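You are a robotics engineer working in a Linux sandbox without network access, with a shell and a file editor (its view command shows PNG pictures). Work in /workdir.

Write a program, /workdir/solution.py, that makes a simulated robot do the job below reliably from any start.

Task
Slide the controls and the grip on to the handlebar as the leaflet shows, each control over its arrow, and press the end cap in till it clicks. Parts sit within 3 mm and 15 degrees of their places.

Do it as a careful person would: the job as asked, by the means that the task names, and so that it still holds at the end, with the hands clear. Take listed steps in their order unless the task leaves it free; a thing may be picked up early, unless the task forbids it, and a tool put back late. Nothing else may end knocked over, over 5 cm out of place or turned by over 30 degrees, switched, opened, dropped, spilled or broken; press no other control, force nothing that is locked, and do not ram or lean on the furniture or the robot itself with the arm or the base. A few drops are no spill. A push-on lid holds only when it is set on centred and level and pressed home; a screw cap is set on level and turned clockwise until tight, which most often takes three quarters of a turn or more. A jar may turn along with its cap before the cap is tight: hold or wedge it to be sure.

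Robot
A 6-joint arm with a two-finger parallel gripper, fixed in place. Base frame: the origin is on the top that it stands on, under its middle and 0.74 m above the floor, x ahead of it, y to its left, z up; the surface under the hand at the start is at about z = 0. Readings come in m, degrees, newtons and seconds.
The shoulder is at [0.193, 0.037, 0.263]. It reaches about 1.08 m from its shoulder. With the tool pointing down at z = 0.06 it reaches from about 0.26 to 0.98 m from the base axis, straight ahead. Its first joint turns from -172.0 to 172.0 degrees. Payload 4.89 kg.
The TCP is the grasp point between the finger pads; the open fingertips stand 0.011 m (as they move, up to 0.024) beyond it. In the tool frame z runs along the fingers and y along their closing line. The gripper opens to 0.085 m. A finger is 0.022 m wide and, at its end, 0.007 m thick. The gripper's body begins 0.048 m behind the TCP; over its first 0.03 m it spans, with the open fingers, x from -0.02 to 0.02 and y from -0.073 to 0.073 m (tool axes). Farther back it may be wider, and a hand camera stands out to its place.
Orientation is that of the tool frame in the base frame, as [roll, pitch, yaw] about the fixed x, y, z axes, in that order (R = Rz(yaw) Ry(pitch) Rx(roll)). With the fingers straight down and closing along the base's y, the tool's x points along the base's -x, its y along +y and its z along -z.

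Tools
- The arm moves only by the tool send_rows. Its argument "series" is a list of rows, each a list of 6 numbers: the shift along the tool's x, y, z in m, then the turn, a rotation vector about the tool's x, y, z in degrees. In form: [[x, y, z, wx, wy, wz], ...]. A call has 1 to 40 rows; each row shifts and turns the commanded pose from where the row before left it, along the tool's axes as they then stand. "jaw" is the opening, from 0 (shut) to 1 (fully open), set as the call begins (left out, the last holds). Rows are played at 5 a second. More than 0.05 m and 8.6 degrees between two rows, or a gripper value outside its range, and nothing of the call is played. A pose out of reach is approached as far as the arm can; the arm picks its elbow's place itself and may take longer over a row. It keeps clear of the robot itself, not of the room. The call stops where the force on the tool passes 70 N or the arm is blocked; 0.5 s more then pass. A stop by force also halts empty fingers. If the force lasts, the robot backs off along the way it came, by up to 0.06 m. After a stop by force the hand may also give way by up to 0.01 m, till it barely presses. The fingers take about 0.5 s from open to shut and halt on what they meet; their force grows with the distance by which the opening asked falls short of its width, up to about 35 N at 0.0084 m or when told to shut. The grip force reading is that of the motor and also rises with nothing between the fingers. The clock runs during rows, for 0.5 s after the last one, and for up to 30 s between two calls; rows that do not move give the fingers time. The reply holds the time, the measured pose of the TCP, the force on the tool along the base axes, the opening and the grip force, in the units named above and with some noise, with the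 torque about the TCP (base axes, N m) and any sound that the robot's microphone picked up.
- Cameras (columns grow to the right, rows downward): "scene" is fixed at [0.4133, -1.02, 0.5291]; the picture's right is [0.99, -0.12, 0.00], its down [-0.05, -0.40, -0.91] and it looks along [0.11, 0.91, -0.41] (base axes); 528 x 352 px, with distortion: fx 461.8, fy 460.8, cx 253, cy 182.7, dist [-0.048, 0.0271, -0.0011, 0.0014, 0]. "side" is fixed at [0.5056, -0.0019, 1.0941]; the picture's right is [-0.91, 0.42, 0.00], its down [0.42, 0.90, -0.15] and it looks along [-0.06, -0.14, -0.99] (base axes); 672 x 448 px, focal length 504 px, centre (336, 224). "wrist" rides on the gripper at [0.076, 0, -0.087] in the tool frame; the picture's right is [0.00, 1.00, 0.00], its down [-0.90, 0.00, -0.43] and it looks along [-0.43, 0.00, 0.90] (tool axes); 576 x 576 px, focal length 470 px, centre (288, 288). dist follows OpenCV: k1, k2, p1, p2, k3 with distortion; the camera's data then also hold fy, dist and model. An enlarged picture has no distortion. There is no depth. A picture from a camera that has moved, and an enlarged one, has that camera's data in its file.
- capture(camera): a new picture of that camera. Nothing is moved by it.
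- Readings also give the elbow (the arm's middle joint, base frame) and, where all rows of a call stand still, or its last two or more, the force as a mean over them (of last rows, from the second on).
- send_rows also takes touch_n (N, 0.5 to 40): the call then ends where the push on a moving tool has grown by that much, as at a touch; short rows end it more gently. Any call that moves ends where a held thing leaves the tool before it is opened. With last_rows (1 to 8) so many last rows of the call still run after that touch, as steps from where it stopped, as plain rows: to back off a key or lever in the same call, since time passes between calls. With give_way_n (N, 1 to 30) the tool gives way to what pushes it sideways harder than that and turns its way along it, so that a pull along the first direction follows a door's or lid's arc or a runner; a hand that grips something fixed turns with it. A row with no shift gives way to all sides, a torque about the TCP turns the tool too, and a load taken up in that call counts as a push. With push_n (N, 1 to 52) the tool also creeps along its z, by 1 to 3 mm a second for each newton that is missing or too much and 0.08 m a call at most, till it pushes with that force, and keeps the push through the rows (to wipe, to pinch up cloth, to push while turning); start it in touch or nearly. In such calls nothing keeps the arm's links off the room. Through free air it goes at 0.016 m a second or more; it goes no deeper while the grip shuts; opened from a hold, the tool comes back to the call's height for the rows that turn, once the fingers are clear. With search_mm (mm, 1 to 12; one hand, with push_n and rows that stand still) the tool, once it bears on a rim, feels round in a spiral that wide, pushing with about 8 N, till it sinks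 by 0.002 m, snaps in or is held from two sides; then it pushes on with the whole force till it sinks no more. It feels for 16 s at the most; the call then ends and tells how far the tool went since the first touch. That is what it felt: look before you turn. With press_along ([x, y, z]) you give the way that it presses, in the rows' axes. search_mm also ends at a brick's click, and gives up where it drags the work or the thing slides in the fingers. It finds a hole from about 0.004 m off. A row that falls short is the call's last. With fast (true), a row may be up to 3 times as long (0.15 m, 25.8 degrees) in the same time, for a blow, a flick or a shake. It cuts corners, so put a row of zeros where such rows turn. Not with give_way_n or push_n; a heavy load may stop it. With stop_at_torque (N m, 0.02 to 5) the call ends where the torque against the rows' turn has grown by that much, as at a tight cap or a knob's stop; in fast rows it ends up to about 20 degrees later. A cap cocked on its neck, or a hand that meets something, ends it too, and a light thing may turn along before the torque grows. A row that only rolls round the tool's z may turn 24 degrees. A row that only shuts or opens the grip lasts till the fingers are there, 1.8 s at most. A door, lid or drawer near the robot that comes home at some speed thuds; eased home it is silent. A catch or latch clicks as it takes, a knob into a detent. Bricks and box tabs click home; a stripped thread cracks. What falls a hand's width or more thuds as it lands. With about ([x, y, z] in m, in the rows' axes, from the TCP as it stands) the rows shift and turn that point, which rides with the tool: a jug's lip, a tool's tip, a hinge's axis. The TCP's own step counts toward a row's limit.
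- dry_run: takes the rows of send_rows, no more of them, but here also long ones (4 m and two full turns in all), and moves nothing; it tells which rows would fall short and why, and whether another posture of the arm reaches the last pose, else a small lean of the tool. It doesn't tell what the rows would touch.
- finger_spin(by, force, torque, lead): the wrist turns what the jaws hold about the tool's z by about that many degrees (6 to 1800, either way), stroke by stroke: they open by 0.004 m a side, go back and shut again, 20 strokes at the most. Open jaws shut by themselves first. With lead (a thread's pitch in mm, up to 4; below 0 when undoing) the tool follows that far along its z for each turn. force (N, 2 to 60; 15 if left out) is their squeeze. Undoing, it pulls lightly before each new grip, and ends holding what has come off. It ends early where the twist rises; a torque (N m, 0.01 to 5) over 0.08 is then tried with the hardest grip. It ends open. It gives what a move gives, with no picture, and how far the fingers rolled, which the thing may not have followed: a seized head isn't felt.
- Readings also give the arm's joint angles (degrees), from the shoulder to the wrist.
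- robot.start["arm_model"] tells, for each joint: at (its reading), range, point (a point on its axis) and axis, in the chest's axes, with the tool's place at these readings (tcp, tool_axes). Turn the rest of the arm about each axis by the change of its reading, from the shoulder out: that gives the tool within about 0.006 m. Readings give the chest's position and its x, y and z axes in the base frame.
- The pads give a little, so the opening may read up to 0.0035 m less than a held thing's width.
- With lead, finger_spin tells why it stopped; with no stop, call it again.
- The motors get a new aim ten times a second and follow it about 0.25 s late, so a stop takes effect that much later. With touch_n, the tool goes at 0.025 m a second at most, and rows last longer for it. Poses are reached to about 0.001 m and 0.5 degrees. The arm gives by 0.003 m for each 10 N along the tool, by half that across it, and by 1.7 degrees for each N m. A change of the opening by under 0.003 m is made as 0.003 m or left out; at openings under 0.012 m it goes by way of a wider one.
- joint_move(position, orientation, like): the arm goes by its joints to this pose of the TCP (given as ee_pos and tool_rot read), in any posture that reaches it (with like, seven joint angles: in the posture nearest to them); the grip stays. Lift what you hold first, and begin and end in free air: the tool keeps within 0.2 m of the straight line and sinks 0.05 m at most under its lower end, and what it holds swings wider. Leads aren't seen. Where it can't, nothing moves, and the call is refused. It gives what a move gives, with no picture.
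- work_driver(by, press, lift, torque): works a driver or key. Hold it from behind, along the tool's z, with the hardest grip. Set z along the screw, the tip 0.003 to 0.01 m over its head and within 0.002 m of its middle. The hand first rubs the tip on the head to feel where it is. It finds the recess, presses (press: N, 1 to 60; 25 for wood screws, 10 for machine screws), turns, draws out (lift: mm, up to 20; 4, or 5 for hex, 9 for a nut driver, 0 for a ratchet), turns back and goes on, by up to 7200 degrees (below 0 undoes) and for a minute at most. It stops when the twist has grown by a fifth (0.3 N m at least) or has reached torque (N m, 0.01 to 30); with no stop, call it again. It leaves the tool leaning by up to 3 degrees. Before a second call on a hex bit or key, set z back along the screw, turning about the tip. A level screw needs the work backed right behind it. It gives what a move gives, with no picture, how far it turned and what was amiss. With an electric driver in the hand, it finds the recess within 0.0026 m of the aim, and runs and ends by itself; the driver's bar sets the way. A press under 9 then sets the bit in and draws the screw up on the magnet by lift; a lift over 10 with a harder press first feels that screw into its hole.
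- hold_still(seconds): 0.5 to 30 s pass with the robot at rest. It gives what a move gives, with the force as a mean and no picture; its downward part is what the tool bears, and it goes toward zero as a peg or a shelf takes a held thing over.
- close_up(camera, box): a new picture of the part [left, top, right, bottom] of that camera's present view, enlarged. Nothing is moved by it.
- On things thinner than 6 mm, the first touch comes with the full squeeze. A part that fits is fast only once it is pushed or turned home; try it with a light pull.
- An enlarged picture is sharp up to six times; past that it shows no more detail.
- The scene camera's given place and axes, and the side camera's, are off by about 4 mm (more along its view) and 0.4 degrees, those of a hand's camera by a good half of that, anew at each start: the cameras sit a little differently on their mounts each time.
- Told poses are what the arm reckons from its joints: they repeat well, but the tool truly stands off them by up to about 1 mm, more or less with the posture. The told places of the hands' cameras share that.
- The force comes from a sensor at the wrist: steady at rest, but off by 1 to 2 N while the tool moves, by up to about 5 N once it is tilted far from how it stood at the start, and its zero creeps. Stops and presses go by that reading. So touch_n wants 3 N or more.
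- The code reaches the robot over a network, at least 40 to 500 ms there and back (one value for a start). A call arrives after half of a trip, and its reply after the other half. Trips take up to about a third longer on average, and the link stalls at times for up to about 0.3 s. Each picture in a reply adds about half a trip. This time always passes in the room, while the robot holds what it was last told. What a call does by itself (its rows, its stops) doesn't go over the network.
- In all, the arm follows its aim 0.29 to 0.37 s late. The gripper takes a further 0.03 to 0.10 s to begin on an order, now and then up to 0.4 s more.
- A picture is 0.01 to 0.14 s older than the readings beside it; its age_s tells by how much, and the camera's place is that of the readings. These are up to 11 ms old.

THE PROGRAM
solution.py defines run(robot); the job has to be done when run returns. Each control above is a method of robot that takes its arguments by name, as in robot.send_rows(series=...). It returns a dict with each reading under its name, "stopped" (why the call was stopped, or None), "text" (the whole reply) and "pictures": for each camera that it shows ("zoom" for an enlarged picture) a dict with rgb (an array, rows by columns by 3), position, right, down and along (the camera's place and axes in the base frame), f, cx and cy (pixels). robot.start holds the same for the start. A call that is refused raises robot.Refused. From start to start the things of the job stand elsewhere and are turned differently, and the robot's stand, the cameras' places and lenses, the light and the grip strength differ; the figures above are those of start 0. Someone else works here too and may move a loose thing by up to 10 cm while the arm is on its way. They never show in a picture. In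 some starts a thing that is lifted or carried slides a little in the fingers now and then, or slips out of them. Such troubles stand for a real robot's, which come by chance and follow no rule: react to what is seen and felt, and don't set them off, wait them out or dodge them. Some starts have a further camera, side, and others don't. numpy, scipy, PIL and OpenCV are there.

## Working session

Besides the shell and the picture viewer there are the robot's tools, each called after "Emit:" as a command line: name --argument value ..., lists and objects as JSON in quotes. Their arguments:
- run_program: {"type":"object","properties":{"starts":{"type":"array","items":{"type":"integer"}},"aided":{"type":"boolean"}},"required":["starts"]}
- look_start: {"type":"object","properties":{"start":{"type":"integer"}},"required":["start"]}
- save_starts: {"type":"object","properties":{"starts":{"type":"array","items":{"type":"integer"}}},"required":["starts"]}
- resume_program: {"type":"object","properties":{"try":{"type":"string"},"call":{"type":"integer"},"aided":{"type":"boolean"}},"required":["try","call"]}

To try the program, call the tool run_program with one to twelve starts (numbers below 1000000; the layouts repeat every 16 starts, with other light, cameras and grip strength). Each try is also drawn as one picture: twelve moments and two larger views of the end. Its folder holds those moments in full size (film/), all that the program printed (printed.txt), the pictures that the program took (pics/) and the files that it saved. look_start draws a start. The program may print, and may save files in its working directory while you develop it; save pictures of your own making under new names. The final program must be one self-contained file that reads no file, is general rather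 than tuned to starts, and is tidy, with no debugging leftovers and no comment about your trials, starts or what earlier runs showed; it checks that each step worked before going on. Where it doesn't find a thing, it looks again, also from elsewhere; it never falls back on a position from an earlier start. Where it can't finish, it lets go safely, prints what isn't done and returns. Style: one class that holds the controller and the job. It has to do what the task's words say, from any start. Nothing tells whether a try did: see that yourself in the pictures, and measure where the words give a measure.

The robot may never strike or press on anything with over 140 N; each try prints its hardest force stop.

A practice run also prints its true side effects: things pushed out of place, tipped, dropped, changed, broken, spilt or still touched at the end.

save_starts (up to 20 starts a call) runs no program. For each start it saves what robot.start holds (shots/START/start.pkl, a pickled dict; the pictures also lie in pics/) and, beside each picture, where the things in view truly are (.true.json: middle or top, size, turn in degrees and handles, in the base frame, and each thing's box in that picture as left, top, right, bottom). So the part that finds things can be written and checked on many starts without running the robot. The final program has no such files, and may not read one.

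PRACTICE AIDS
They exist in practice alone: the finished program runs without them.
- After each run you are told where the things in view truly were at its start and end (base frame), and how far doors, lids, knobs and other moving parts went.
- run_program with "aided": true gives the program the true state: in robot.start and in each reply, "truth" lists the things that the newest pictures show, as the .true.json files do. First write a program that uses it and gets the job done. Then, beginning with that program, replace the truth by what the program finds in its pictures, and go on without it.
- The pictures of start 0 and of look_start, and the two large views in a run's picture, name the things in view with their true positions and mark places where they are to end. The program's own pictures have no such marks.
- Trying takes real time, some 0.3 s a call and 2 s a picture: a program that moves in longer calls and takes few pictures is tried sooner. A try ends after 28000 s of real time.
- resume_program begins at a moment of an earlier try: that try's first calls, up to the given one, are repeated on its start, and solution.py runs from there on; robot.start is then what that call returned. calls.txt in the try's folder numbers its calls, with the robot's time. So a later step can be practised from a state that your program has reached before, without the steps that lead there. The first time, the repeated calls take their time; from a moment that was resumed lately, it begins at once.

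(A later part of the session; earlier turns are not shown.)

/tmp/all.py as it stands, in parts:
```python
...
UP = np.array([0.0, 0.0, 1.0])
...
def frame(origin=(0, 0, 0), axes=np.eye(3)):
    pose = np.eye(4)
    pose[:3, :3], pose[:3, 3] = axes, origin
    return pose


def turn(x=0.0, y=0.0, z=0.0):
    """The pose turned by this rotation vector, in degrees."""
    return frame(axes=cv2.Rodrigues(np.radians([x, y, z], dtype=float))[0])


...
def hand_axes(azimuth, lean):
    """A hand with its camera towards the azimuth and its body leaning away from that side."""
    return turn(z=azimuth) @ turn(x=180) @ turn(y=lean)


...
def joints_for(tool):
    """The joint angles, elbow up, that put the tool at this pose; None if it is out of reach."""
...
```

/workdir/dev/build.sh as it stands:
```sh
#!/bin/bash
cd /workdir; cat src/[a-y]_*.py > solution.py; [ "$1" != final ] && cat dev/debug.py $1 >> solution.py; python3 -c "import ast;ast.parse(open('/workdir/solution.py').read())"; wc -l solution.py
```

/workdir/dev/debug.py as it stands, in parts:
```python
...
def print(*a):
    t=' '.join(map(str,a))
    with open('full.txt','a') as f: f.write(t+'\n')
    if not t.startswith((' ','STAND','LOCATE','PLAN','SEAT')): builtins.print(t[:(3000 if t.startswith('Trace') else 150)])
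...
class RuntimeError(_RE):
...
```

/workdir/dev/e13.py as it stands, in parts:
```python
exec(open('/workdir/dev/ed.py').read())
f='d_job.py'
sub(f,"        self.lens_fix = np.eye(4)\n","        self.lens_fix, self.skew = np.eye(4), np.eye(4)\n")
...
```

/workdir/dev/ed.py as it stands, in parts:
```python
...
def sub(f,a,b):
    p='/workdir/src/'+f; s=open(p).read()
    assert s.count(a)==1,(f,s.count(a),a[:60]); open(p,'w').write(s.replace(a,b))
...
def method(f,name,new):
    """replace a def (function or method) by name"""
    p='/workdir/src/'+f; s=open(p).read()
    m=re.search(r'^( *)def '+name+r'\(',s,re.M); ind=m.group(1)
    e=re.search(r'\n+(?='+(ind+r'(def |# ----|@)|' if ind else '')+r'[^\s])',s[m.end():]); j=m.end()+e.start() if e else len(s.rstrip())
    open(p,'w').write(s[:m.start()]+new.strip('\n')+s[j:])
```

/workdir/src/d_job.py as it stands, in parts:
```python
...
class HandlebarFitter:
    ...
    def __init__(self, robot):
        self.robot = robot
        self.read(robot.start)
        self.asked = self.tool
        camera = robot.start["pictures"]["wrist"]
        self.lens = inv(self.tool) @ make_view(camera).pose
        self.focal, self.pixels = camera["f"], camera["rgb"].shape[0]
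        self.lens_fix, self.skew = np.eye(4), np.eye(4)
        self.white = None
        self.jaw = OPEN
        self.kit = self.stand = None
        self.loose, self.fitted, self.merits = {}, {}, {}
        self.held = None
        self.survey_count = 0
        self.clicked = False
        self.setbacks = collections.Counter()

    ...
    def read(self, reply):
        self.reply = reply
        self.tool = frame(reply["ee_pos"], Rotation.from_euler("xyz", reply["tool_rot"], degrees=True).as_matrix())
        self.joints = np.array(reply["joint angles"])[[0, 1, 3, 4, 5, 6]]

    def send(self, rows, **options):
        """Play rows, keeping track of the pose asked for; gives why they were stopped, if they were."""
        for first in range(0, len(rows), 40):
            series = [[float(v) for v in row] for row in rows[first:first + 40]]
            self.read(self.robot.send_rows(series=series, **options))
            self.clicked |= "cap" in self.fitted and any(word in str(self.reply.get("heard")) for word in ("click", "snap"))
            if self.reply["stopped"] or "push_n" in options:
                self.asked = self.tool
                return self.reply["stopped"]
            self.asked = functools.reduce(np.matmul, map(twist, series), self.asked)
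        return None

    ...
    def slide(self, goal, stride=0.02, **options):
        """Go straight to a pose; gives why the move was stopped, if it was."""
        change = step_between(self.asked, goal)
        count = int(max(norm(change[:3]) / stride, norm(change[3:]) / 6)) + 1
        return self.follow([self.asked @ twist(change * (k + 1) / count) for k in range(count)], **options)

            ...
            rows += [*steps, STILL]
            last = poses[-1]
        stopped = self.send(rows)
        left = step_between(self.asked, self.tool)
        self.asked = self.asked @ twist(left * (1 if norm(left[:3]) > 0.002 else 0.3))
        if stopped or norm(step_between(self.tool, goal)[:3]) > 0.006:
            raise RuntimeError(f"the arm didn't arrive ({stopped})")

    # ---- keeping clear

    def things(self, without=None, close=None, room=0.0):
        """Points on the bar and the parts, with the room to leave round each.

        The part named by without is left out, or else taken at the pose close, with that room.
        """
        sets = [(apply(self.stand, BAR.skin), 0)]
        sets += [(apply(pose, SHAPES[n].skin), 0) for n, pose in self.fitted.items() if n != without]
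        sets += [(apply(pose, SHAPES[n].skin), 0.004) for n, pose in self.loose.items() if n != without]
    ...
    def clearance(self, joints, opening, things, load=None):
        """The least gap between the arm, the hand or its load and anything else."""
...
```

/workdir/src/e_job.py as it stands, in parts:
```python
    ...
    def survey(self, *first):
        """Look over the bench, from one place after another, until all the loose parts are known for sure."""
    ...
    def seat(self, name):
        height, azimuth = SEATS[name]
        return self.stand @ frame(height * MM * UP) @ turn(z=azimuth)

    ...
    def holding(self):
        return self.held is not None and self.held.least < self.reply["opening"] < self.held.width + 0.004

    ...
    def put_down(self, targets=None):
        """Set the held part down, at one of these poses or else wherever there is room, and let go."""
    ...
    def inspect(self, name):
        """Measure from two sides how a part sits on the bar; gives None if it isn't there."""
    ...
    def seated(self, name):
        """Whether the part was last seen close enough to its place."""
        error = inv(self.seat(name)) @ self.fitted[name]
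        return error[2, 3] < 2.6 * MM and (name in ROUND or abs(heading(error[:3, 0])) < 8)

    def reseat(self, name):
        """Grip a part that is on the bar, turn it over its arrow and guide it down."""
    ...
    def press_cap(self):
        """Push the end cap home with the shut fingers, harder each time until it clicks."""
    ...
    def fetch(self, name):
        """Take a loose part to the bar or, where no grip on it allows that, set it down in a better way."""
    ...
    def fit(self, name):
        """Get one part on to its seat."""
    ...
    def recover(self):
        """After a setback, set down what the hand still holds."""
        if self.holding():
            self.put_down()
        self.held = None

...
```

```bash
cd /workdir; sed -n 1,330p src/e_job.py
```

```text
    # ---- finding the parts

    def forget(self, name):
        self.loose.pop(name, None)
        self.merits.pop(name, None)

    def spot_parts(self, view):
        """Bring what is known of the loose parts in line with an overview, the best matches first."""
        names = [name for name in ORDER if name not in self.fitted]
        self.mask(view, *names)
        for name, pose in list(self.loose.items()):
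            in_sight, right = showing(SHAPES[name], pose, view)
            if in_sight > 0.75 and right < 0.35:
                self.forget(name)
            elif right > 0.35 and self.merits[name] > SURE:
                names.remove(name)
        self.mask(view, *names, None)
        matches = []
        for name in names:
            for place in blobs(view, MARK[name]):
                if self.room_gaps(place[None] * (1, 1, 0) + 0.04 * UP)[0] > 0.005:
                    merit, pose = find_part(name, view, place, self.floor(place), RESTS[name][:1])[0]
                    matches.append((merit, name, pose, place))
        self.claim(view, names, [match[:3] for match in matches], SURE)
        matches = [match[:3] for match in matches] + [
            (merit - 0.04, name, pose) for _, name, _, place in matches
            if name in names and not sample(view.hidden, project(view, place[None])[0])[0]
            for merit, pose in find_part(name, view, place, self.floor(place), RESTS[name][1:])[:1]]
        self.claim(view, names, matches, 0.4)

    def claim(self, view, names, matches, enough):
        """Give each of the names its best match that no better one overlaps, and strike it off."""
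        for merit, name, pose in sorted(matches, key=lambda match: -match[0]):
            canvas = draw(SHAPES[name], pose, view)[0]
            if merit > enough and name in names and np.mean(view.hidden[(canvas > 0) & (canvas != GREY)]) < 0.4:
                names.remove(name)
                view.hidden |= grown(canvas * (canvas != GREY), 0.004 * view.f)
                middle = apply(pose, SHAPES[name].middle)
                rivals = [n for n, other in self.loose.items()
                          if n == name or norm(apply(other, SHAPES[n].middle) - middle) < 0.025]
                if all(merit > self.merits[n] for n in rivals):
                    for rival in rivals:
                        self.forget(rival)
                    self.loose[name], self.merits[name] = pose, merit

    def survey(self, *first):
        """Look over the bench, from one place after another, until all the loose parts are known for sure."""
        places = [(-0.17, 0, 0), (0.2, -0.03, 0), (0, -0.2, 10), (0.05, 0.1, 20), (-0.3, -0.1, 15), (0.35, 0.05, 20),
                  (0.3, -0.25, 10)]
        self.survey_count += 1
        for point, slant in [(point, 5) for point in first] + [(apply(self.kit, (x, y, 0.02)), s) for x, y, s in places]:
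            if all(name in self.fitted or self.merits.get(name, 0) > SURE for name in ORDER):
                return
            try:
                self.look_from(point, 0.48, slant + 8 * (self.survey_count % 3 - 1))
            except RuntimeError:
                continue
            self.spot_parts(self.picture())

    def locate(self, name):
        """Measure where and how a loose part lies, from above and from two sides."""
        shape = SHAPES[name]
        if name not in self.loose:
            self.survey()
        if name not in self.loose:
            raise RuntimeError("it isn't to be seen")
        point, size = apply(self.loose[name], shape.middle), 2 * shape.radius + 0.065
        self.look_from(point, 0.3, 10, without=name)
        self.spot_parts(self.picture())
        if len(self.loose) + len(self.fitted) < len(ORDER):
            self.survey(point)
        if name not in self.loose:
            raise RuntimeError("it isn't to be seen")
        if norm(apply(self.loose[name], shape.middle) - point) > 0.02 or not self.in_view(point):
            point = apply(self.loose[name], shape.middle)
            self.look_from(point, 0.3, 10, without=name)
        views = [self.mask(self.picture(point, size), name)]
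        matches = find_part(name, views[0], point, self.floor(point), RESTS[name])
        if matches[0][0] < 0.4:
            self.forget(name)
            raise RuntimeError("it isn't where it was")
        point, used = apply(matches[0][1], shape.middle), []
        for _ in range(2):
            used.append(self.look_from(point, 0.28, 44, used, without=name))
            views.append(self.mask(self.picture(point, size), name))
        pose, share = self.best_fit(name, views, matches)
        if share < 0.5:
            self.forget(name)
            raise RuntimeError("its outline doesn't fit")
        self.loose[name], self.merits[name] = pose, max(share, SURE + 0.01)

    def in_view(self, point):
        local = apply(inv(self.tool @ self.lens), point)
        return local[2] < 0.43 and angle(local, UP) < 10

    def best_fit(self, name, views, matches):
        """Refine the ways of lying that all views agree with best, level and askew, and keep the best fit."""
        shape, starts, fits = SHAPES[name], [], []
        ranked = sorted(((merit + sum(best_near(shape, pose, view, 10)[0] for view in views[1:]), pose)
                         for merit, pose in matches if merit > matches[0][0] - 0.3), key=lambda match: -match[0])
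        for merit, pose in ranked:
            apart = [angle(pose[:3, 2], other[:3, 2]) if name in ROUND else norm(step_between(pose, other)[3:])
                     for other in starts]
            if merit > ranked[0][0] - 0.35 and len(starts) < 5 and min(apart, default=180) > 28:
                starts.append(pose)
        for tip in [(0, 0)] + [20 * turn(z=a)[:2, 0] for a in range(0, 360, 90)]:
            for pose in starts:
                pivot = frame(apply(pose, shape.middle), self.kit[:3, :3])
                pose, share, _ = refine(shape, pivot @ turn(*tip) @ inv(pivot) @ pose, views,
                                        (15, 15, 12, 20, 20, 20), (9, 6, 4, 2.5, 1.5, 1, 0.7))
                skin = apply(pose, shape.skin)
                afloat = abs(np.min(skin[:, 2] - self.floor(skin, -2 * MM)))
                fits.append((pose, share - 25 * max(0, afloat - 2 * MM) - 0.03 * (pose[2, 2] < 0.85)))
            if max(share for _, share in fits) > 0.85:
                break
        pose, share = max(fits, key=lambda fit: fit[1])
        if angle(pose[:3, 2], UP) < 7:
            middle = apply(pose, shape.middle)
            level = resting(shape, UP, heading(pose[:3, 0]), middle, self.floor(middle))
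            level, level_share, _ = refine(shape, level, views, (3, 3, 0.7, 0.01, 0.01, 5), (2.5, 1.5, 1, 0.7))
            if level_share > share - 0.07:
                return level, level_share
        return pose, share

    def check_hold(self):
        """Make sure that the part is still in the fingers and measure how it sits there."""
        if not self.holding():
            raise RuntimeError("it isn't in the fingers as it should be")
        held, soft = self.held, self.held.name == "grip"
        shape = squashed(FACES[held.name], self.reply["opening"] / 0.032 if soft else 1)
        play = (6, 1.5, 6) + ((4, 10, 4) if soft else (0.6, 1, 1) if held.name in ROUND else (0.6, 10, 8))
        view = self.picture(apply(self.tool @ held.pose, shape.middle), 2 * shape.radius + 0.025)
        z = held.pose[:3, 2] * (1, 0, 1)
        z = z / norm(z) if norm(z) > 0.5 else UP
        axes = (view.tool @ frame(axes=np.c_[np.cross((0, 1, 0), z), (0, 1, 0), z]))[:3, :3]
        fits = []
        for slid, tipped in itertools.product(((0, 0, 0), (0, 0, -0.007), (0, 0, 0.007)), (0, -14, 14)):
            pivot = frame(apply(view.tool, (0, 0, 0.013)), axes)
            start = pivot @ frame(slid) @ turn(y=tipped) @ inv(pivot) @ view.tool @ held.pose
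            pose, share, _ = refine(shape, start, [view], play, (4, 2.5, 1.5, 1, 0.6, 0.4), axes)
            fits.append((pose, share - 0.12 * (held.name in ROUND and tipped != 0)))
            if fits[-1][1] > 0.8:
                break
        pose, share = max(fits, key=lambda fit: fit[1])
        if share < 0.45:
            raise RuntimeError("its outline in the fingers doesn't fit")
        if held.name in ROUND:
            pose = pose @ turn(z=heading((inv(pose) @ view.tool)[:3, 1]) - 90 * np.sign(held.pose[1, 1]))
        held.pose = inv(view.tool) @ pose

    # ---- planning

    def seat(self, name):
        height, azimuth = SEATS[name]
        return self.stand @ frame(height * MM * UP) @ turn(z=azimuth)

    def way_out(self, tool, opening, things):
        """A pose to which the open hand can draw straight back, or None."""
        back = -tool[:3, 2]
        for length, way in itertools.product((0.06, 0.1), (back, UP, back * (1, 1, 0.3))):
            clear = frame(length * way / norm(way)) @ tool
            if self.clearance(joints_for(clear), opening, things) > 0.008 and self.free_line(tool, clear, opening, things):
                return clear
        return None

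    def plan_mount(self, name, hold, width, margin=1.2 * MM, yaws=None):
        """How to take a part, held thus, down the bar, and how far above its seat to let it go."""
        things, opening, best = self.things(name), width + 0.008, None
        for yaw in yaws or range(0, 360, 30 if name in ROUND else 360):
            seat = self.seat(name) @ turn(z=yaw)
            tool = seat @ inv(hold)
            over = raised(tool, BAR_TOP + 0.02 - seat[2, 3])
            joints = joints_for(over)
            if tool[2, 0] < -0.35 or tool[2, 2] > -0.25 or joints is None or joints_for(tool) is None:
                continue
            cost = 0.02 * angle(tool[:3, 2], -UP) + 0.15 * max(0, abs(joints[4] - 90) - 45) \
                + 0.1 * max(0, abs(joints[5]) - 130) + 0.1 * max(0, 45 - joints[2]) + 0.002 * abs(joints[5])
            if best and cost > best.cost:
                continue
            drop = next((drop for drop in np.arange(0, 0.02 + 0.012 * (margin < 0.002), 0.002)
                         if self.clearance(joints_for(raised(tool, drop)), opening, things) > min(margin + MM, 2.2 * MM)), None)
            if drop is None or not self.free_line(raised(tool, drop + 0.008), over, opening, things, margin):
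                continue
            gap = self.clearance(joints_for(raised(tool, drop + 0.008)), opening, things)
            cost += 0.35 * drop / MM + 0.8 * max(0, 7 - gap / MM)
            if best is None or cost < best.cost:
                if self.way_off(name, raised(tool, drop), hold, opening) is not None:
                    best = SimpleNamespace(cost=cost, yaw=yaw, seat=seat, tool=tool, over=over, drop=drop, opening=opening)
        return best

    def way_off(self, name, tool, hold, opening):
        """A pose to which the open hand can draw back from a part on the bar, or None."""
        things = self.things(name, tool @ hold, -2.5 * MM)
        away, over = self.way_out(tool, opening, things), raised(tool, max(0.03, BAR_TOP + 0.03 - (tool @ hold)[2, 3]))
        return over if away is None and self.free_line(tool, over, opening, things) else away

    def plan_turn(self, name, pose):
        """How to grip a part on the bar and turn it to its arrow, or part of the way there."""
        error = 0 if name in ROUND else heading((inv(pose) @ self.seat(name))[:3, 0])
        others = self.things(name)
        ranked = sorted(grasps(name), key=lambda grasp: off_axis(grasp[0]) - min(bearing(*grasp), 20))
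        for share, (where, grasp) in itertools.product((1, 0.6, 0.3), ranked):
            for twin in [twin for twin in twins(name, pose) if twin[2, 2] > 0]:
                tool, opening = twin @ grasp, where.width + 0.008
                if tool[2, 0] < -0.2 or tool[2, 2] > -0.25 or bearing(where, grasp) < 5:
                    continue
                way = [raised(twin, 1.5 * MM) @ turn(z=yaw) @ grasp
                       for yaw in np.linspace(0, share * error, int(abs(share * error) / 4) + 2)]
                if all(self.clearance(joints_for(at), opening, others) > 1.5 * MM for at in [tool] + way[::-1]):
                    near = self.way_off(name, tool, inv(grasp), opening)
                    if near is not None and self.way_off(name, way[-1], inv(grasp), opening) is not None:
                        end = way[-1]
                        while (end @ inv(grasp))[2, 3] > SEATS[name][0] * MM + MM and share == 1 \
                                and self.clearance(joints_for(raised(end, -MM)), opening, others) > 2 * MM:
                            end = raised(end, -MM)
                        return SimpleNamespace(tool=tool, near=near, way=way, end=end, hold=inv(grasp),
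                                               width=where.width, opening=opening)
        raise RuntimeError("the hand can't get at it on the bar")

    def picks(self, name, pose, costs):
        """The free ways to pick up a part that lies at this pose, best first.

        costs maps the numbers of the grasps that will do to what they cost later on.
        """
        shape, queue = SHAPES[name], []
        for twin, (number, cost) in itertools.product(twins(name, pose), costs.items()):
            where, grasp = grasps(name)[number]
            tool = twin @ grasp
            if tool[2, 2] < -0.4:
                cost += 0.01 * angle(tool[:3, 2], -UP) + 3 * self.setbacks[name, number]
                queue += [(cost + tight - min(bearing(where, grasp), 20), len(queue) + k, None,
                           SimpleNamespace(cost=cost + tight, part=twin, tool=tool, where=where, width=where.width,
                                           number=number, opening=min(where.width + slack, OPEN), slack=slack))
                          for k, (slack, tight) in enumerate(((0.016, 0), (0.009, 0.5), (0.0055, 3)))]
        others, things = self.things(name), self.things(name, pose)
        heapq.heapify(queue)
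        while queue:
            _, number, lifted, pick = heapq.heappop(queue)
            if not lifted:
                full = bearing(pick.where, inv(pick.part) @ pick.tool)
                tips = apply(pick.tool, np.concatenate([hand_at(round(w, 3)).tips for w in (pick.width, pick.opening)]))
                pick.tool = raised(pick.tool, max(0, np.max(self.floor(tips, pick.slack / 4) + 0.002 - tips[:, 2])))
                length = bearing(pick.where, inv(pick.part) @ pick.tool)
                if length > min(5.5, 0.6 * full):
                    pick.cost -= min(length, 20)
                    heapq.heappush(queue, (pick.cost, number, True, pick))
                continue
            joints = joints_for(pick.tool)
            if min(self.clearance(joints, pick.width, others), self.clearance(joints, pick.opening, things)) > 1.2 * MM:
                pick.near, pick.hold = self.way_out(pick.tool, pick.opening, things), inv(pick.tool) @ pick.part
                core = apply(pick.hold, 0.8 * shape.skin[::6] + 0.2 * shape.middle)
                for pick.lifted in (raised(pick.tool, 0.05), pick.near) if pick.near is not None else ():
                    if self.free_line(raised(pick.tool, 0.003), pick.lifted, pick.width, others, load=core):
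                        yield pick
                        break

    def free_places(self, name, near):
        """Level places with room round them, within easy reach, the nearest first."""
        things = self.things(name)
        grid = apply(self.kit, [(x, y, 0) for x in np.arange(-0.33, 0.42, 0.03) for y in np.arange(-0.31, 0.1, 0.03)])
        span = SHAPES[name].radius + 0.012
        grid[:, 2] = self.floor(grid)
        room = cKDTree(things.points[:, :2]).query(grid[:, :2])[0] - span
        good = (self.floor(grid, span) == self.floor(grid, -span)) & (grid[:, 2] < 0.015) & (room > 0.03) \
            & (self.room_gaps(grid + 0.15 * UP) > 0.12)
        cost = norm(grid - near, axis=1) + 4 * np.maximum(0, 0.1 - room) \
            + 3 * np.maximum(0, np.abs(norm(grid - SHOULDER * (1, 1, 0), axis=1) - 0.56) - 0.08)
        places = []
        for place in grid[good][np.argsort(cost[good])]:
            if all(norm(place - other) > 0.1 for other in places):
                places.append(place)
        return places[:4]

    def plan_put(self, name, hold, width, targets):
        """How to set a part, held thus, down at the first of these poses that the hand can manage."""
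        things = self.things(name)
        for target, drop in itertools.product(targets, (0, 0.003)):
            tool = raised(target, drop) @ inv(hold)
            if tool[2, 2] < -0.35 and self.clearance(joints_for(tool), width + 0.01, things) > 1.2 * MM \
                    and self.free_line(tool, raised(tool, 0.05), width, things, MM):
                away = self.way_out(raised(tool, MM), width + 0.01, self.things(name, target, -2.5 * MM))
                if away is not None:
                    return SimpleNamespace(target=target, tool=tool, away=away, opening=width + 0.01)
        return None

    def moves(self, name, pose, targets):
        """The picks from which the part, lying at this pose, can be set down at one of the targets."""
        costs = {}
        for number, (where, grasp) in enumerate(grasps(name) if targets else []):
            tool = targets[0] @ grasp
            lowest = apply(tool, hand_at(round(where.width + 0.01, 3)).points)[:, 2].min()
            if tool[2, 2] < -0.35 and lowest > apply(targets[0], SHAPES[name].corners)[:, 2].min() - 0.003:
                costs[number] = off_axis(where)
        for pick in itertools.islice(self.picks(name, pose, costs), 60):
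            if self.plan_put(name, pick.hold, pick.width, targets):
                yield pick

    def plan_detour(self, name, costs, places, upright):
        """For a part that can't be stood up at once: a pick, and ways to lay it down from which that can be done."""
        pose, stages, fallback = self.loose[name], [upright], None
        present = min(RESTS[name], key=lambda up: angle(up, twins(name, pose)[0][2, :3]))
        nearer = [up for up in RESTS[name] + [TIPPING] if 0 < angle(up, UP) < angle(present, UP) - 25]

        def onward(target):
            ways = [self.picks(name, target, costs)] + [self.moves(name, target, stage) for stage in stages]
            return any(itertools.chain(*ways))

        for up in nearer + [present]:
            targets = [resting(SHAPES[name], up, yaw, place, place[2]) for place in places for yaw in range(0, 360, 30)]
            untried = list(targets)
            for pick in itertools.islice(self.moves(name, pose, targets), 6):
                fallback = fallback or (pick, targets)
                while put := self.plan_put(name, pick.hold, pick.width, untried):
                    if up == TIPPING or onward(put.target):
                        return pick, [put.target] + targets
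                    untried = [target for target in untried if target is not put.target]
            stages.append(targets)
        if fallback is None:
            raise RuntimeError("the hand can't get at it")
        return fallback

    def plan(self, name):
        """Choose a pick, and the poses to set the part down at if it can't go to the bar from that pick."""
        pose, shape = self.loose[name], SHAPES[name]
        mounts = {number: self.plan_mount(name, inv(grasp), where.width, 5.5 * MM)
                  for number, (where, grasp) in enumerate(grasps(name))
                  if fit_for_bar(name, where, grasp)}
        costs = {number: mount.cost + off_axis(grasps(name)[number][0]) for number, mount in mounts.items() if mount}
        if not costs:
```

```bash
cd /workdir; sed -n 331,630p src/e_job.py; cat dev/debug.py
```

```text
            raise RuntimeError("the hand can't take it down the bar")
        ideal = min(cost - min(bearing(*grasps(name)[number]), 20) for number, cost in costs.items())
        direct = next(self.picks(name, pose, costs), None)
        if direct and direct.cost < ideal + 8:
            return direct, None
        places = self.free_places(name, pose[:3, 3])
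        upright = []
        for place, yaw in itertools.product(places, range(0, 360, 360 if name in ROUND else 20)):
            target = resting(shape, UP, yaw, place, place[2])
            then = next(self.picks(name, target, costs), None)
            if then and (direct is None or then.cost < direct.cost - 5):
                upright += [(then.cost + 0.01 * len(upright), twin) for twin in twins(name, target) if twin[2, 2] > 0]
        upright = [target for _, target in sorted(upright, key=lambda pair: pair[0])]
        pick = next(self.moves(name, pose, upright), None)
        if pick:
            return pick, upright
        return (direct, None) if direct else self.plan_detour(name, costs, places[:3], upright)

    # ---- handling

    def take(self, name, pick):
        """Shut the fingers on the part, after a last look from close by."""
        shape = FACES[name]
        self.set_jaw(pick.opening)
        self.travel(pick.near)
        view = self.mask(self.picture(apply(pick.part, shape.middle), 2 * shape.radius + 0.03), name)
        pose, share, _ = refine(shape, pick.part, [view], (3, 3, 0.15, 0.2, 0.2, 0.2 if name in ROUND else 4),
                                (3, 2, 1.2, 0.8))
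        if share < 0.4 or norm(pose[:3, 3] - pick.part[:3, 3]) > 0.005:
            raise RuntimeError("it isn't where it was")
        pick.tool = pose @ inv(pick.hold)
        self.shut_on(name, pick)

    def shut_on(self, name, pick):
        """Bring the open fingers round the part and shut them; the rubber grip is only squeezed part of the way."""
        tool = pick.tool
        if self.slide(tool @ twist(0.6 * step_between(tool, pick.near))) or self.slide(tool, 0.004, touch_n=6):
            self.slide(pick.near)
            raise RuntimeError("the fingers met something")
        self.set_jaw(FIRM if name == "grip" else 0)
        width = self.reply["opening"]
        if not (FIRM + 0.002 if name == "grip" else pick.width - 0.003) < width < pick.width + 0.003:
            self.set_jaw(pick.opening)
            self.slide(pick.near)
            raise RuntimeError("the fingers didn't shut on it")
        self.held = SimpleNamespace(name=name, pose=pick.hold, width=pick.width,
                                    least=max(width - 0.003, (width + self.jaw) / 2))
        self.held.pose = inv(self.tool) @ tool @ pick.hold

    def pick_up(self, name, pick):
        lift = frame((pick.lifted - pick.tool)[:3, 3])
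        self.take(name, pick)
        self.forget(name)
        self.slide(lift @ self.asked, 0.01)
        self.check_hold()

    def holding(self):
        return self.held is not None and self.held.least < self.reply["opening"] < self.held.width + 0.004

    def let_go(self, opening, away):
        """Open the fingers and draw them back by this shift."""
        self.held = None
        self.set_jaw(opening)
        self.slide(frame(away) @ self.asked, 0.01)

    def put_down(self, targets=None):
        """Set the held part down, at one of these poses or else wherever there is room, and let go."""
        held, shape = self.held, SHAPES[self.held.name]
        now = self.tool @ held.pose
        anywhere = [resting(shape, up, heading(now[:3, 0]) + yaw, place, place[2])
                    for up in (UP, now[2, :3], -held.pose[2, :3]) for place in self.free_places(held.name, now[:3, 3])
                    for yaw in sorted(range(-180, 180, 30), key=abs)]
        put = self.plan_put(held.name, held.pose, held.width, (targets or []) + anywhere)
        if put is None:
            raise RuntimeError("there is no room to set it down")
        self.travel(raised(put.tool, 0.05))
        if not self.slide(raised(put.tool, 0.012), 0.012):
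            self.slide(raised(put.tool, -0.0007), 0.001, touch_n=3.5)
        if self.holding():
            self.loose[held.name], self.merits[held.name] = put.target, SURE + 0.01
        self.let_go(put.opening, (put.away - put.tool)[:3, 3])

    def beside(self, over):
        """A pose near this one from which the camera sees the bar's end past the fingers and the part."""
        view = SimpleNamespace(pose=self.lens, f=self.focal, centre=self.pixels / 2)
        size = (self.pixels,) * 2
        covered = grown(draw(hand_at(round(self.held.width, 3)).shape, np.eye(4), view, size)[0]
                        | draw(SHAPES[self.held.name], self.held.pose, view, size)[0], 25)
        things = self.things()
        for distance, azimuth in itertools.product((0.04, 0.05, 0.06, 0.07, 0.085), range(0, 360, 20)):
            tool = frame(distance * turn(z=azimuth)[:3, 0]) @ over
            rim = project(view, apply(inv(tool) @ self.stand, BORE.corners))[0]
            if not sample(covered, rim, 1).any() and self.clearance(joints_for(tool), self.held.width, things) > 0.012:
                return tool
        raise RuntimeError("the bar's end can't be seen past it")

    def sight_bar(self):
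        """Measure the bar's end and shift the stand, with what is on it, to suit."""
        view = self.picture(apply(self.stand, BAR_TOP * UP), 0.055)
        fits = [refine(BORE, self.stand @ frame((x, y, 0)), [view], (5, 5, 0.3, 0.01, 0.01, 0.01), (3, 2, 1, 0.5))[:2]
                for x, y in itertools.product((0, -0.006, 0.006), repeat=2)]
        stand, share = max(fits, key=lambda fit: fit[1])
        if share < 0.6:
            raise RuntimeError("the bar's end isn't where it was")
        moved = frame((stand - self.stand)[:3, 3] * (1, 1, 0))
        self.stand = moved @ self.stand
        self.fitted = {name: moved @ pose for name, pose in self.fitted.items()}

    def side_push(self, unloaded):
        return (np.array(self.reply["contact_force"]) - unloaded) * (1, 1, 0)

    def thread(self, mount, unloaded):
        """Start the part on the bar by light pecks, following the push of its chamfer; gives whether that is over."""
        entry = raised(mount.tool, BAR_TOP - mount.seat[2, 3])
        for offset in [0 * UP] + [1.8 * MM * turn(z=azimuth)[:3, 0] for azimuth in (0, 180, 90, 270)]:
            aim, height = frame(offset) @ entry, 0.0045
            self.slide(raised(aim, height), 0.006)
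            for _ in range(5):
                stopped = self.follow([raised(aim, h) for h in np.arange(height, -0.008, -0.0007)], touch_n=3.5)
                before, height = height, self.tool[2, 3] - entry[2, 3] + 0.0007
                if not stopped or height < -0.0045 or not self.holding():
                    return True
                push = self.side_push(unloaded)
                aim = frame((self.tool - aim)[:3, 3] * (1, 1, 0)) @ aim
                if norm(push) > 0.55:
                    aim = frame(0.6 * MM * push / norm(push)) @ aim
                elif height > before - 0.0005:
                    break
        return False

    def thread_grip(self, mount, offset):
        """Stand the grip on the bar's end, let it spring round and push it on; the bar inside then keeps it round."""
        entry = frame(offset) @ raised(mount.tool, BAR_TOP - mount.seat[2, 3])
        self.slide(raised(entry, 0.0045), 0.006)
        self.slide(raised(entry, -0.003), 0.0007, touch_n=3)
        self.set_jaw(EASED)
        pushed = raised(entry, self.tool[2, 3] - entry[2, 3] - 0.009)
        for _ in range(3):
            if not self.slide(pushed, 0.001):
                break
        self.set_jaw(FIRM)
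        if self.reply["opening"] < 0.029:
            self.held.pose = inv(self.tool) @ entry @ self.held.pose
            return False
        self.set_jaw(EASED)
        return True

    def lower(self, level, unloaded):
        """Guide the held part down the bar till the tool is at this level, giving way where the bar pushes it."""
        stops = 0
        while self.holding() and stops < 5 and (left := self.asked[2, 3] - level) > 0.0005:
            start = frame(np.clip(self.side_push(unloaded) / 7000, -MM, MM)) @ self.asked
            if left > 0.006:
                stopped = self.slide(raised(start, -min(left - 0.004, 0.025)), 0.003, touch_n=5)
            else:
                stopped = self.slide(raised(start, -left), 0.001, touch_n=4)
            stuck = stopped and start[2, 3] - self.tool[2, 3] < 0.005
            stops = stops + 1 + 2 * (left < 0.006) if stuck else 0

    def mount(self):
        """Take the held part to the bar, thread it on, guide it down and let go."""
        name = self.held.name
        mount = self.plan_mount(name, self.held.pose, self.held.width)
        for nudge in (0, 1, -1):
            if mount is None:
                raise RuntimeError("it sits too awkwardly in the fingers")
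            self.travel(self.beside(mount.over))
            self.sight_bar()
            self.check_hold()
            mount = self.plan_mount(name, self.held.pose, self.held.width, yaws=[mount.yaw])
            if mount is None:
                continue
            self.slide(mount.over)
            unloaded = self.feel()
            self.fitted[name] = mount.seat
            if self.thread_grip(mount, nudge * MM * mount.tool[:3, 0]) if name == "grip" else self.thread(mount, unloaded):
                self.lower(mount.tool[2, 3] + mount.drop, unloaded)
                depth = BAR_TOP - (self.tool @ self.held.pose)[2, 3]
                if not self.holding() or depth > min(0.03, (BAR_TOP - mount.seat[2, 3]) / 2):
                    self.leave_on_bar(mount.opening)
                    return
            self.slide(mount.over)
            del self.fitted[name]
        raise RuntimeError("it won't go on to the bar")

    def leave_on_bar(self, opening):
        away = self.way_off(self.held.name, self.tool, self.held.pose, opening)
        self.let_go(opening, -0.06 * self.tool[:3, 2] if away is None else (away - self.tool)[:3, 3])

    def inspect(self, name):
        """Measure from two sides how a part sits on the bar; gives None if it isn't there."""
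        seat, shape = self.seat(name), FACES[name] if name == "cap" else SHAPES[name]
        point, views, used = apply(seat, (0, 0, shape.middle[2] + 0.01)), [], []
        for side in (-40, 40):
            used.append(self.look_from(point, 0.28, 52, used, None if name in ROUND else heading(seat[:3, 0]) + side, name))
            views.append(self.mask_stack(self.picture(point, 0.16), name))
        pose, share = refine(shape, seat, views, (0.7, 0.7, 5, 2, 2, 8), (4, 2.5, 1.5, 1, 0.7))[:2]
        if share > 0.7:
            return pose
        views = [self.mask_stack(self.picture(), name)] + views
        starts = [raised(seat, high) @ turn(z=yaw) for high in np.arange(0, BAR_TOP - seat[2, 3], 0.006)
                  for yaw in range(0, 360, 360 if name in ROUND else 15)]
        starts.sort(key=lambda start: -sum(showing(shape, start, view)[1] for view in views))
        fits = [(pose, share)] + [refine(shape, start, views, (0.7, 0.7, 5, 2, 2, 8), (4, 2.5, 1.5, 1, 0.7))[:2]
                                  for start in starts[:5]]
        pose, share = max(fits, key=lambda fit: fit[1])
        return pose if share > 0.5 else None

    def seated(self, name):
        """Whether the part was last seen close enough to its place."""
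        error = inv(self.seat(name)) @ self.fitted[name]
        return error[2, 3] < 2.6 * MM and (name in ROUND or abs(heading(error[:3, 0])) < 8)

    def reseat(self, name):
        """Grip a part that is on the bar, turn it over its arrow and guide it down."""
        pose = self.fitted[name]
        pose = frame(np.r_[self.stand[:2, 3], pose[2, 3]]) @ turn(z=heading(pose[:3, 0]))
        plan = self.plan_turn(name, pose)
        self.set_jaw(plan.opening)
        self.travel(plan.near)
        unloaded = self.feel()
        self.shut_on(name, plan)
        if not self.follow(plan.way, touch_n=12):
            self.lower(plan.end[2, 3], unloaded)
        self.fitted[name] = self.tool @ self.held.pose
        self.leave_on_bar(plan.opening)

    def press_cap(self):
        """Push the end cap home with the shut fingers, harder each time until it clicks."""
        self.set_jaw(0)
        top = apply(self.stand, (0, 0, self.fitted["cap"][2, 3] + RING_HEIGHTS["cap"] * MM))
        things = self.things()
        options = [frame(top + (fingertip(0) + 0.02) * UP) @ hand_axes(azimuth, 0) for azimuth in range(0, 360, 30)]
        options = [tool for tool in options if self.clearance(joints_for(tool), 0, things) > 0.012]
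        if not options:
            raise RuntimeError("the hand can't get over it")
        tool = min(options, key=lambda tool: np.abs(joints_for(tool) - self.joints).max())
        self.travel(tool)
        self.slide(raised(tool, -0.025), 0.002, touch_n=4)
        for force in (16, 26, 38):
            self.send([STILL] * 12, push_n=force)
            if self.clicked:
                break
        self.slide(raised(self.asked, 0.05))
        self.asked = self.tool

    def fetch(self, name):
        """Take a loose part to the bar or, where no grip on it allows that, set it down in a better way."""
        self.locate(name)
        pick, targets = self.plan(name)
        self.setbacks[name, pick.number] += 1
        self.pick_up(name, pick)
        if targets:
            self.put_down(targets)
        else:
            self.mount()

    def fit(self, name):
        """Get one part on to its seat."""
        reason = "it doesn't stay at its place"
        for _ in range(24):
            try:
                self.recover()
                if name not in self.fitted:
                    self.fetch(name)
                    continue
                pose = self.inspect(name)
                if pose is None:
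                    del self.fitted[name]
                    continue
                self.fitted[name] = pose
                if name == "cap" and not self.clicked:
                    self.press_cap()
                elif self.seated(name):
                    return
                else:
                    self.reseat(name)
            except RuntimeError as error:
                reason = error
                print(f"{name}: {error}")
        raise RuntimeError(f"the {name} isn't fitted: {reason}")

    def recover(self):
        """After a setback, set down what the hand still holds."""
        if self.holding():
            self.put_down()
        self.held = None

    def run(self):
        try:
            self.find_stand()
            self.survey()
            for name in ORDER:
                self.fit(name)
        except RuntimeError as error:
            print(f"Not done: {error}")


def run(robot):
    HandlebarFitter(robot).run()


# ============================ development only ============================
import zlib, pickle, time, traceback, builtins
_FULL=[]; _OUT=[]
def print(*a):
    t=' '.join(map(str,a))
    with open('full.txt','a') as f: f.write(t+'\n')
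    if not t.startswith((' ','STAND','LOCATE','PLAN','SEAT')): builtins.print(t[:(3000 if t.startswith('Trace') else 150)])
_N={'display':'clip-on display','bell':'bike bell','lever':'cut-out brake lever','throttle':'blue paddle throttle','collar':'grip collar','grip':'rubber grip','cap':'bar end cap'}
def _show(T): return f"{np.round(T[:3,3]*1000,1).tolist()} yaw {heading(T[:3,0]):.1f} up {np.round(np.degrees(np.arcsin(np.clip(T[2,:2],-1,1))),1).tolist()} tilt {angle(T[:3,2],UP):.1f}"
def _r(x,n=1): return np.round(np.asarray(x,float),n).tolist()
class _Spy:
    def __init__(s,r): s.r=r; s.start=r.start; s.n=0; s.truth={}; s.Refused=r.Refused; s.see(r.start); s.last=None; s.t0=time.time()
    def see(s,o):
        for t in o.get('truth') or []: s.truth[t['name']]=t
    def __getattr__(s,k):
        f=getattr(s.r,k)
        def g(**kw):
            o=f(**kw); s.n+=1; s.see(o)
            if k=='send_rows':
                ex={a:(_r(b,2) if not isinstance(b,bool) else b) for a,b in kw.items() if a!='series'}
                extra=[l for l in o['text'].split('\n') if l.split(':')[0] not in o and not l.startswith(('chest','joints','hardest','truth','mean')) and l.strip()]
                print(f"    #{s.n} t{o['time']:.0f} n{len(kw['series'])} {ex or ''} p{_r(np.array(o['ee_pos'])*1000)} F{o['contact_force']} w{o['opening']*1000:.1f}",('STOP '+str(o['stopped']).replace('the force on the tool changed by as much as was asked','touch').replace('stopped in ','').split(';')[0][:70]) if o['stopped'] else '',('HEARD '+str(o['heard'])) if o.get('heard') else '',' | '.join(extra)[:200] if 'push_n' in kw else '')
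            elif o.get('pictures'): s.last=list(o['pictures'].values())[0]
            return o
        return g
_LOG=[]
class Debug(HandlebarFitter):
    def picture(s,*a,**k):
        v=super().picture(*a,**k); v.n=s.robot.n; v.args=dict(n=v.n,white=s.white,fix=s.lens_fix,skew=s.skew,lens=s.lens.copy(),tool=v.tool,opening=s.reply['opening'],dist=float(project(v,a[0])[1]) if a else s.tool[2,3]+.1); s.views.append(v)
        if len(s.views)>6: s.views[-7]=None
        return v
    def note(s,kind,name,pose,since,**k):
        _LOG.append(dict(kind=kind,name=name,pose=pose,views=[dict(v.args,hidden=np.packbits(v.hidden>0),behind=zlib.compress(v.behind.tobytes())) for v in s.views[since:]],kit=s.kit,stand=s.stand,loose=dict(s.loose),fitted=dict(s.fitted),**k))
    def true(s,name):
        t=s.robot.truth.get(_N[name])
        if not t: return ''
        a=np.radians(t['yaw']); c=np.array(t['centre'][:2])+{'display':7.5,'bell':18,'lever':24.5,'throttle':15.7}.get(name,0)*MM*np.array([-np.sin(a),np.cos(a)])
        return f"TRUE {_r(c*1000)} z{_r(np.array(t['foot_top_z'])*1000,0)} yaw {(t['yaw']+90)%360-180} tilt {t['tilt']}"
    def find_stand(s):
        s.views=[]
        try: super().find_stand()
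        finally:
            if s.stand is not None: s.note('stand','stand',s.stand,max(0,len(s.views)-4))
        print('STAND',_show(s.stand),'fix',_r(step_between(np.eye(4),s.lens_fix)*[1000,1000,1000,1,1,1],2),'skew',_r(s.skew[:3,3]*1000,2),'white',s.white,s.robot.truth.get('handlebar stand'))
    def spot_parts(s,v):
        old=dict(s.loose); t=time.time(); s.note('survey','',None,len(s.views)-1,merits=dict(s.merits),truth=dict(s.robot.truth)); super().spot_parts(v)
        for n in s.loose:
            if old.get(n) is not s.loose[n]: print('  SPOT',n,f'{s.merits[n]:.2f}',_show(s.loose[n]),s.true(n))
        for n in old:
            if n not in s.loose: print('  LOST',n)
        print('  spot time',round(time.time()-t,1),'pic',v.n)
    def best_fit(s,name,views,matches):
        t=time.time(); pose,share=super().best_fit(name,views,matches)
        print('LOCATE',name,f'merit {matches[0][0]:.2f} share {share:.2f}',_show(pose),s.true(name),f'({time.time()-t:.1f}s)'); s.note('locate',name,pose,len(s.views)-len(views),share=share); return pose,share
    def plan(s,name):
        t=time.time(); p,tg=super().plan(name)
        print('PLAN',name,f'cost {p.cost:.1f} lean {angle(p.tool[:3,2],-UP)*np.sign(p.tool[2,0]):.0f} az {heading(-(inv(p.hold))[:3,2]):.0f} w {p.width*1000:.1f} open {p.opening*1000:.0f}','q',_r(joints_for(p.tool),0),'RESTAGE' if tg else 'direct',f'({time.time()-t:.1f}s)'); return p,tg
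    def take(s,name,pick):
        k=len(s.views); _SH.clear()
        try: super().take(name,pick)
        finally:
            print('  TAKE share',_r(_SH,2),'shift',_r((s.tool@s.held.pose-pick.part)[:3,3]*1000) if s.held else '','w',s.reply['opening'])
            if len(s.views)>k: _LOG.append(dict(kind='near',name=name,pose=pick.part,views=[dict(s.views[k].args,hidden=np.packbits(s.views[k].hidden>0))]))
    def check_hold(s):
        old=s.held.pose; k=len(s.views); _SH.clear()
        try: super().check_hold()
        finally:
            d=step_between(old,s.held.pose)
            print('  HOLD',s.held.name,'change',_r(d*[1000,1000,1000,1,1,1]),'shares',_r(_SH,2),'in tool',_r(s.held.pose[:3,3]*1000),'axis',_r(np.degrees(np.arcsin(s.held.pose[1,2]))),_show(s.tool@s.held.pose),s.true(s.held.name))
            if len(s.views)>k: s.note('hold',s.held.name,s.views[k].tool@s.held.pose,k,before=s.views[k].tool@old)
    def sight_bar(s):
        old=s.stand; k=len(s.views); _SH.clear()
        try: super().sight_bar()
        finally: print('  BAR moved',_r((s.stand-old)[:2,3]*1000,2),'share',_r(max(_SH or [0]),2)); s.note('bar','bore',s.stand,k)
    def thread(s,m,u):
        print(f'  MOUNT cost {m.cost:.1f} drop {m.drop*1000:.0f} lean {angle(m.tool[:3,2],-UP):.0f} az {heading(-(inv(s.stand)@m.tool)[:3,2]):.0f} q',_r(joints_for(m.tool),0))
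        ok=super().thread(m,u); print('  THREAD',ok,_show(inv(s.stand)@s.tool@s.held.pose) if s.held else ''); return ok
    def thread_grip(s,m,o):
        print(f'  MOUNT cost {m.cost:.1f} drop {m.drop*1000:.0f} q',_r(joints_for(m.tool),0)); ok=super().thread_grip(m,o); print('  THREAD',ok,_show(inv(s.stand)@s.tool@s.held.pose)); return ok
    def inspect(s,name):
        k=len(s.views); _SH.clear(); t=time.time(); pose=super().inspect(name)
        print('SEAT',name,'shares',_r(_SH,2),_show(inv(s.seat(name))@pose) if pose is not None else None,s.true(name),f'({time.time()-t:.0f}s)'); s.note('seat',name,pose if pose is not None else s.seat(name),k); return pose
    def plan_turn(s,name,pose):
        t=time.time(); p=super().plan_turn(name,pose); print('TURN',name,f'w {p.width*1000:.0f} lean {angle(p.tool[:3,2],-UP):.0f}',_show(inv(s.seat(name))@p.end@p.hold),f'({time.time()-t:.0f}s)'); return p
    def fit(s,name):
        _LOG.append(dict(kind='fit',name=name,pose=None,views=[],n=s.robot.n,state=_state(s))); print('  FIT',name,'call',s.robot.n,'t',s.reply['time']); pickle.dump(_LOG,open('log.pkl','wb')); super().fit(name)
def _state(s): return pickle.loads(pickle.dumps({k:v for k,v in s.__dict__.items() if k not in('robot','views','reply')}))
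_RE=RuntimeError; _D=[]
class RuntimeError(_RE):
    def __init__(s,m):
        super().__init__(m)
        if _D: _LOG.append(dict(kind='error',name=m[:14].replace(' ','_'),pose=None,views=[],state=pickle.loads(pickle.dumps({k:v for k,v in _D[0].__dict__.items() if k not in('robot','views','reply')}))))
_SH=[]; _refine=refine
def refine(*a,**k):
    out=_refine(*a,**k); _SH.append(out[1]); return out
def run(robot):
    d=Debug(_Spy(robot)); _D.append(d); t=time.time(); c=time.process_time()
    try: d.run()
    except Exception: print(traceback.format_exc())
    finally:
        pickle.dump(_LOG,open('log.pkl','wb')); print('END real',round(time.time()-t),'cpu',round(time.process_time()-c),'calls',d.robot.n,'pictures',len(d.views),'sim',d.reply['time'])
```

```bash
cd /workdir; cat dev/ed.py; cat > dev/e14.py <<'EOF'
exec(open('/workdir/dev/ed.py').read())
D='d_job.py'; E='e_job.py'
sub(D,'''        self.survey_count = 0
''','''        self.survey_count = 0
        self.last_held_at = []
''')
sub(D,'''            self.clicked |= "cap" in self.fitted and any(word in str(self.reply.get("heard")) for word in ("click", "snap"))
''','''            heard = str(self.reply.get("heard"))
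            self.clicked |= "cap" in self.fitted and ("click" in heard or "snap" in heard)
''')
sub(D,'''    # ---- keeping clear
''','''    def back_off(self):
        """Draw the hand straight away from whatever it stands close to."""
        things, load = self.things(), self.load()
        opening = self.held.width if self.held else self.jaw

        def gaps(shift):
            return [self.clearance(joints_for(frame(k * shift) @ self.tool), opening, things, load)
                    for k in (0, 0.05, 0.12, 0.25, 0.5, 0.75, 1)]

        if gaps(0 * UP)[0] < 0.018:
            ways = [UP, -self.tool[:3, 2]] + [hand_axes(azimuth, lean)[:3, 0]
                                              for azimuth in range(0, 360, 45) for lean in (0, 45)]
            shifts = [length * way for way in ways for length in (0.07, 0.12)]
            shift = max(shifts, key=lambda shift: sum(gaps(shift)) + 5 * min(gaps(shift)[1:]) + 0.02 * shift[2])
            self.slide(frame(shift) @ self.tool, 0.005, touch_n=8)

    # ---- keeping clear
''')
sub(E,'''    def survey(self, *first):''','''    def survey(self, first=()):''')
sub(E,'''        if name not in self.loose:
            self.survey()
        if name not in self.loose:''','''        if name not in self.loose:
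            self.survey(self.last_held_at)
        if name not in self.loose:''')
sub(E,'''            self.survey(point)
''','''            self.survey([point])
''')
sub(E,'''        for distance, azimuth in itertools.product((0.04, 0.05, 0.06, 0.07, 0.085), range(0, 360, 20)):
            tool = frame(distance * turn(z=azimuth)[:3, 0]) @ over
''','''        for height, distance, azimuth in itertools.product((0, 0.04), (0.04, 0.05, 0.06, 0.07, 0.085), range(0, 360, 20)):
            tool = frame(distance * turn(z=azimuth)[:3, 0] + height * UP) @ over
''')
method(E,'fit','''    def fit(self, name):
        """Get one part on to its seat."""
        reason, presses = "it doesn't stay at its place", 0
        for _ in range(24):
            try:
                self.recover()
                if name not in self.fitted:
                    self.fetch(name)
                    continue
                pose = self.inspect(name)
                if pose is None:
                    del self.fitted[name]
                    continue
                self.fitted[name] = pose
                if name == "cap" and not (self.seated(name) and (self.clicked or presses > 1)):
                    self.press_cap()
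                    presses += 1
                elif self.seated(name):
                    return
                else:
                    self.reseat(name)
            except (RuntimeError, self.robot.Refused) as error:
                reason = error
                print(f"{name}: {error}")
        raise RuntimeError(f"the {name} isn't fitted: {reason}")
''')
method(E,'recover','''    def recover(self):
        """Get the hand clear and, after a setback, set down what it still holds."""
        if self.held:
            self.last_held_at = [self.tool[:3, 3] * (1, 1, 0) + 0.02 * UP]
        if not self.holding():
            self.held = None
        self.back_off()
        if self.held:
            self.put_down()
''')
EOF
python3 dev/e14.py; bash dev/build.sh
```

```text
import re
def sub(f,a,b):
    p='/workdir/src/'+f; s=open(p).read()
    assert s.count(a)==1,(f,s.count(a),a[:60]); open(p,'w').write(s.replace(a,b))
def between(f,a,b,new):
    p='/workdir/src/'+f; s=open(p).read()
    assert s.count(a)==1,(f,s.count(a),a); i=s.index(a); j=s.index(b,i+1) if b else len(s)
    open(p,'w').write(s[:i]+new+s[j:])
def method(f,name,new):
    """replace a def (function or method) by name"""
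    p='/workdir/src/'+f; s=open(p).read()
    m=re.search(r'^( *)def '+name+r'\(',s,re.M); ind=m.group(1)
    e=re.search(r'\n+(?='+(ind+r'(def |# ----|@)|' if ind else '')+r'[^\s])',s[m.end():]); j=m.end()+e.start() if e else len(s.rstrip())
    open(p,'w').write(s[:m.start()]+new.strip('\n')+s[j:])
1723 solution.py
```

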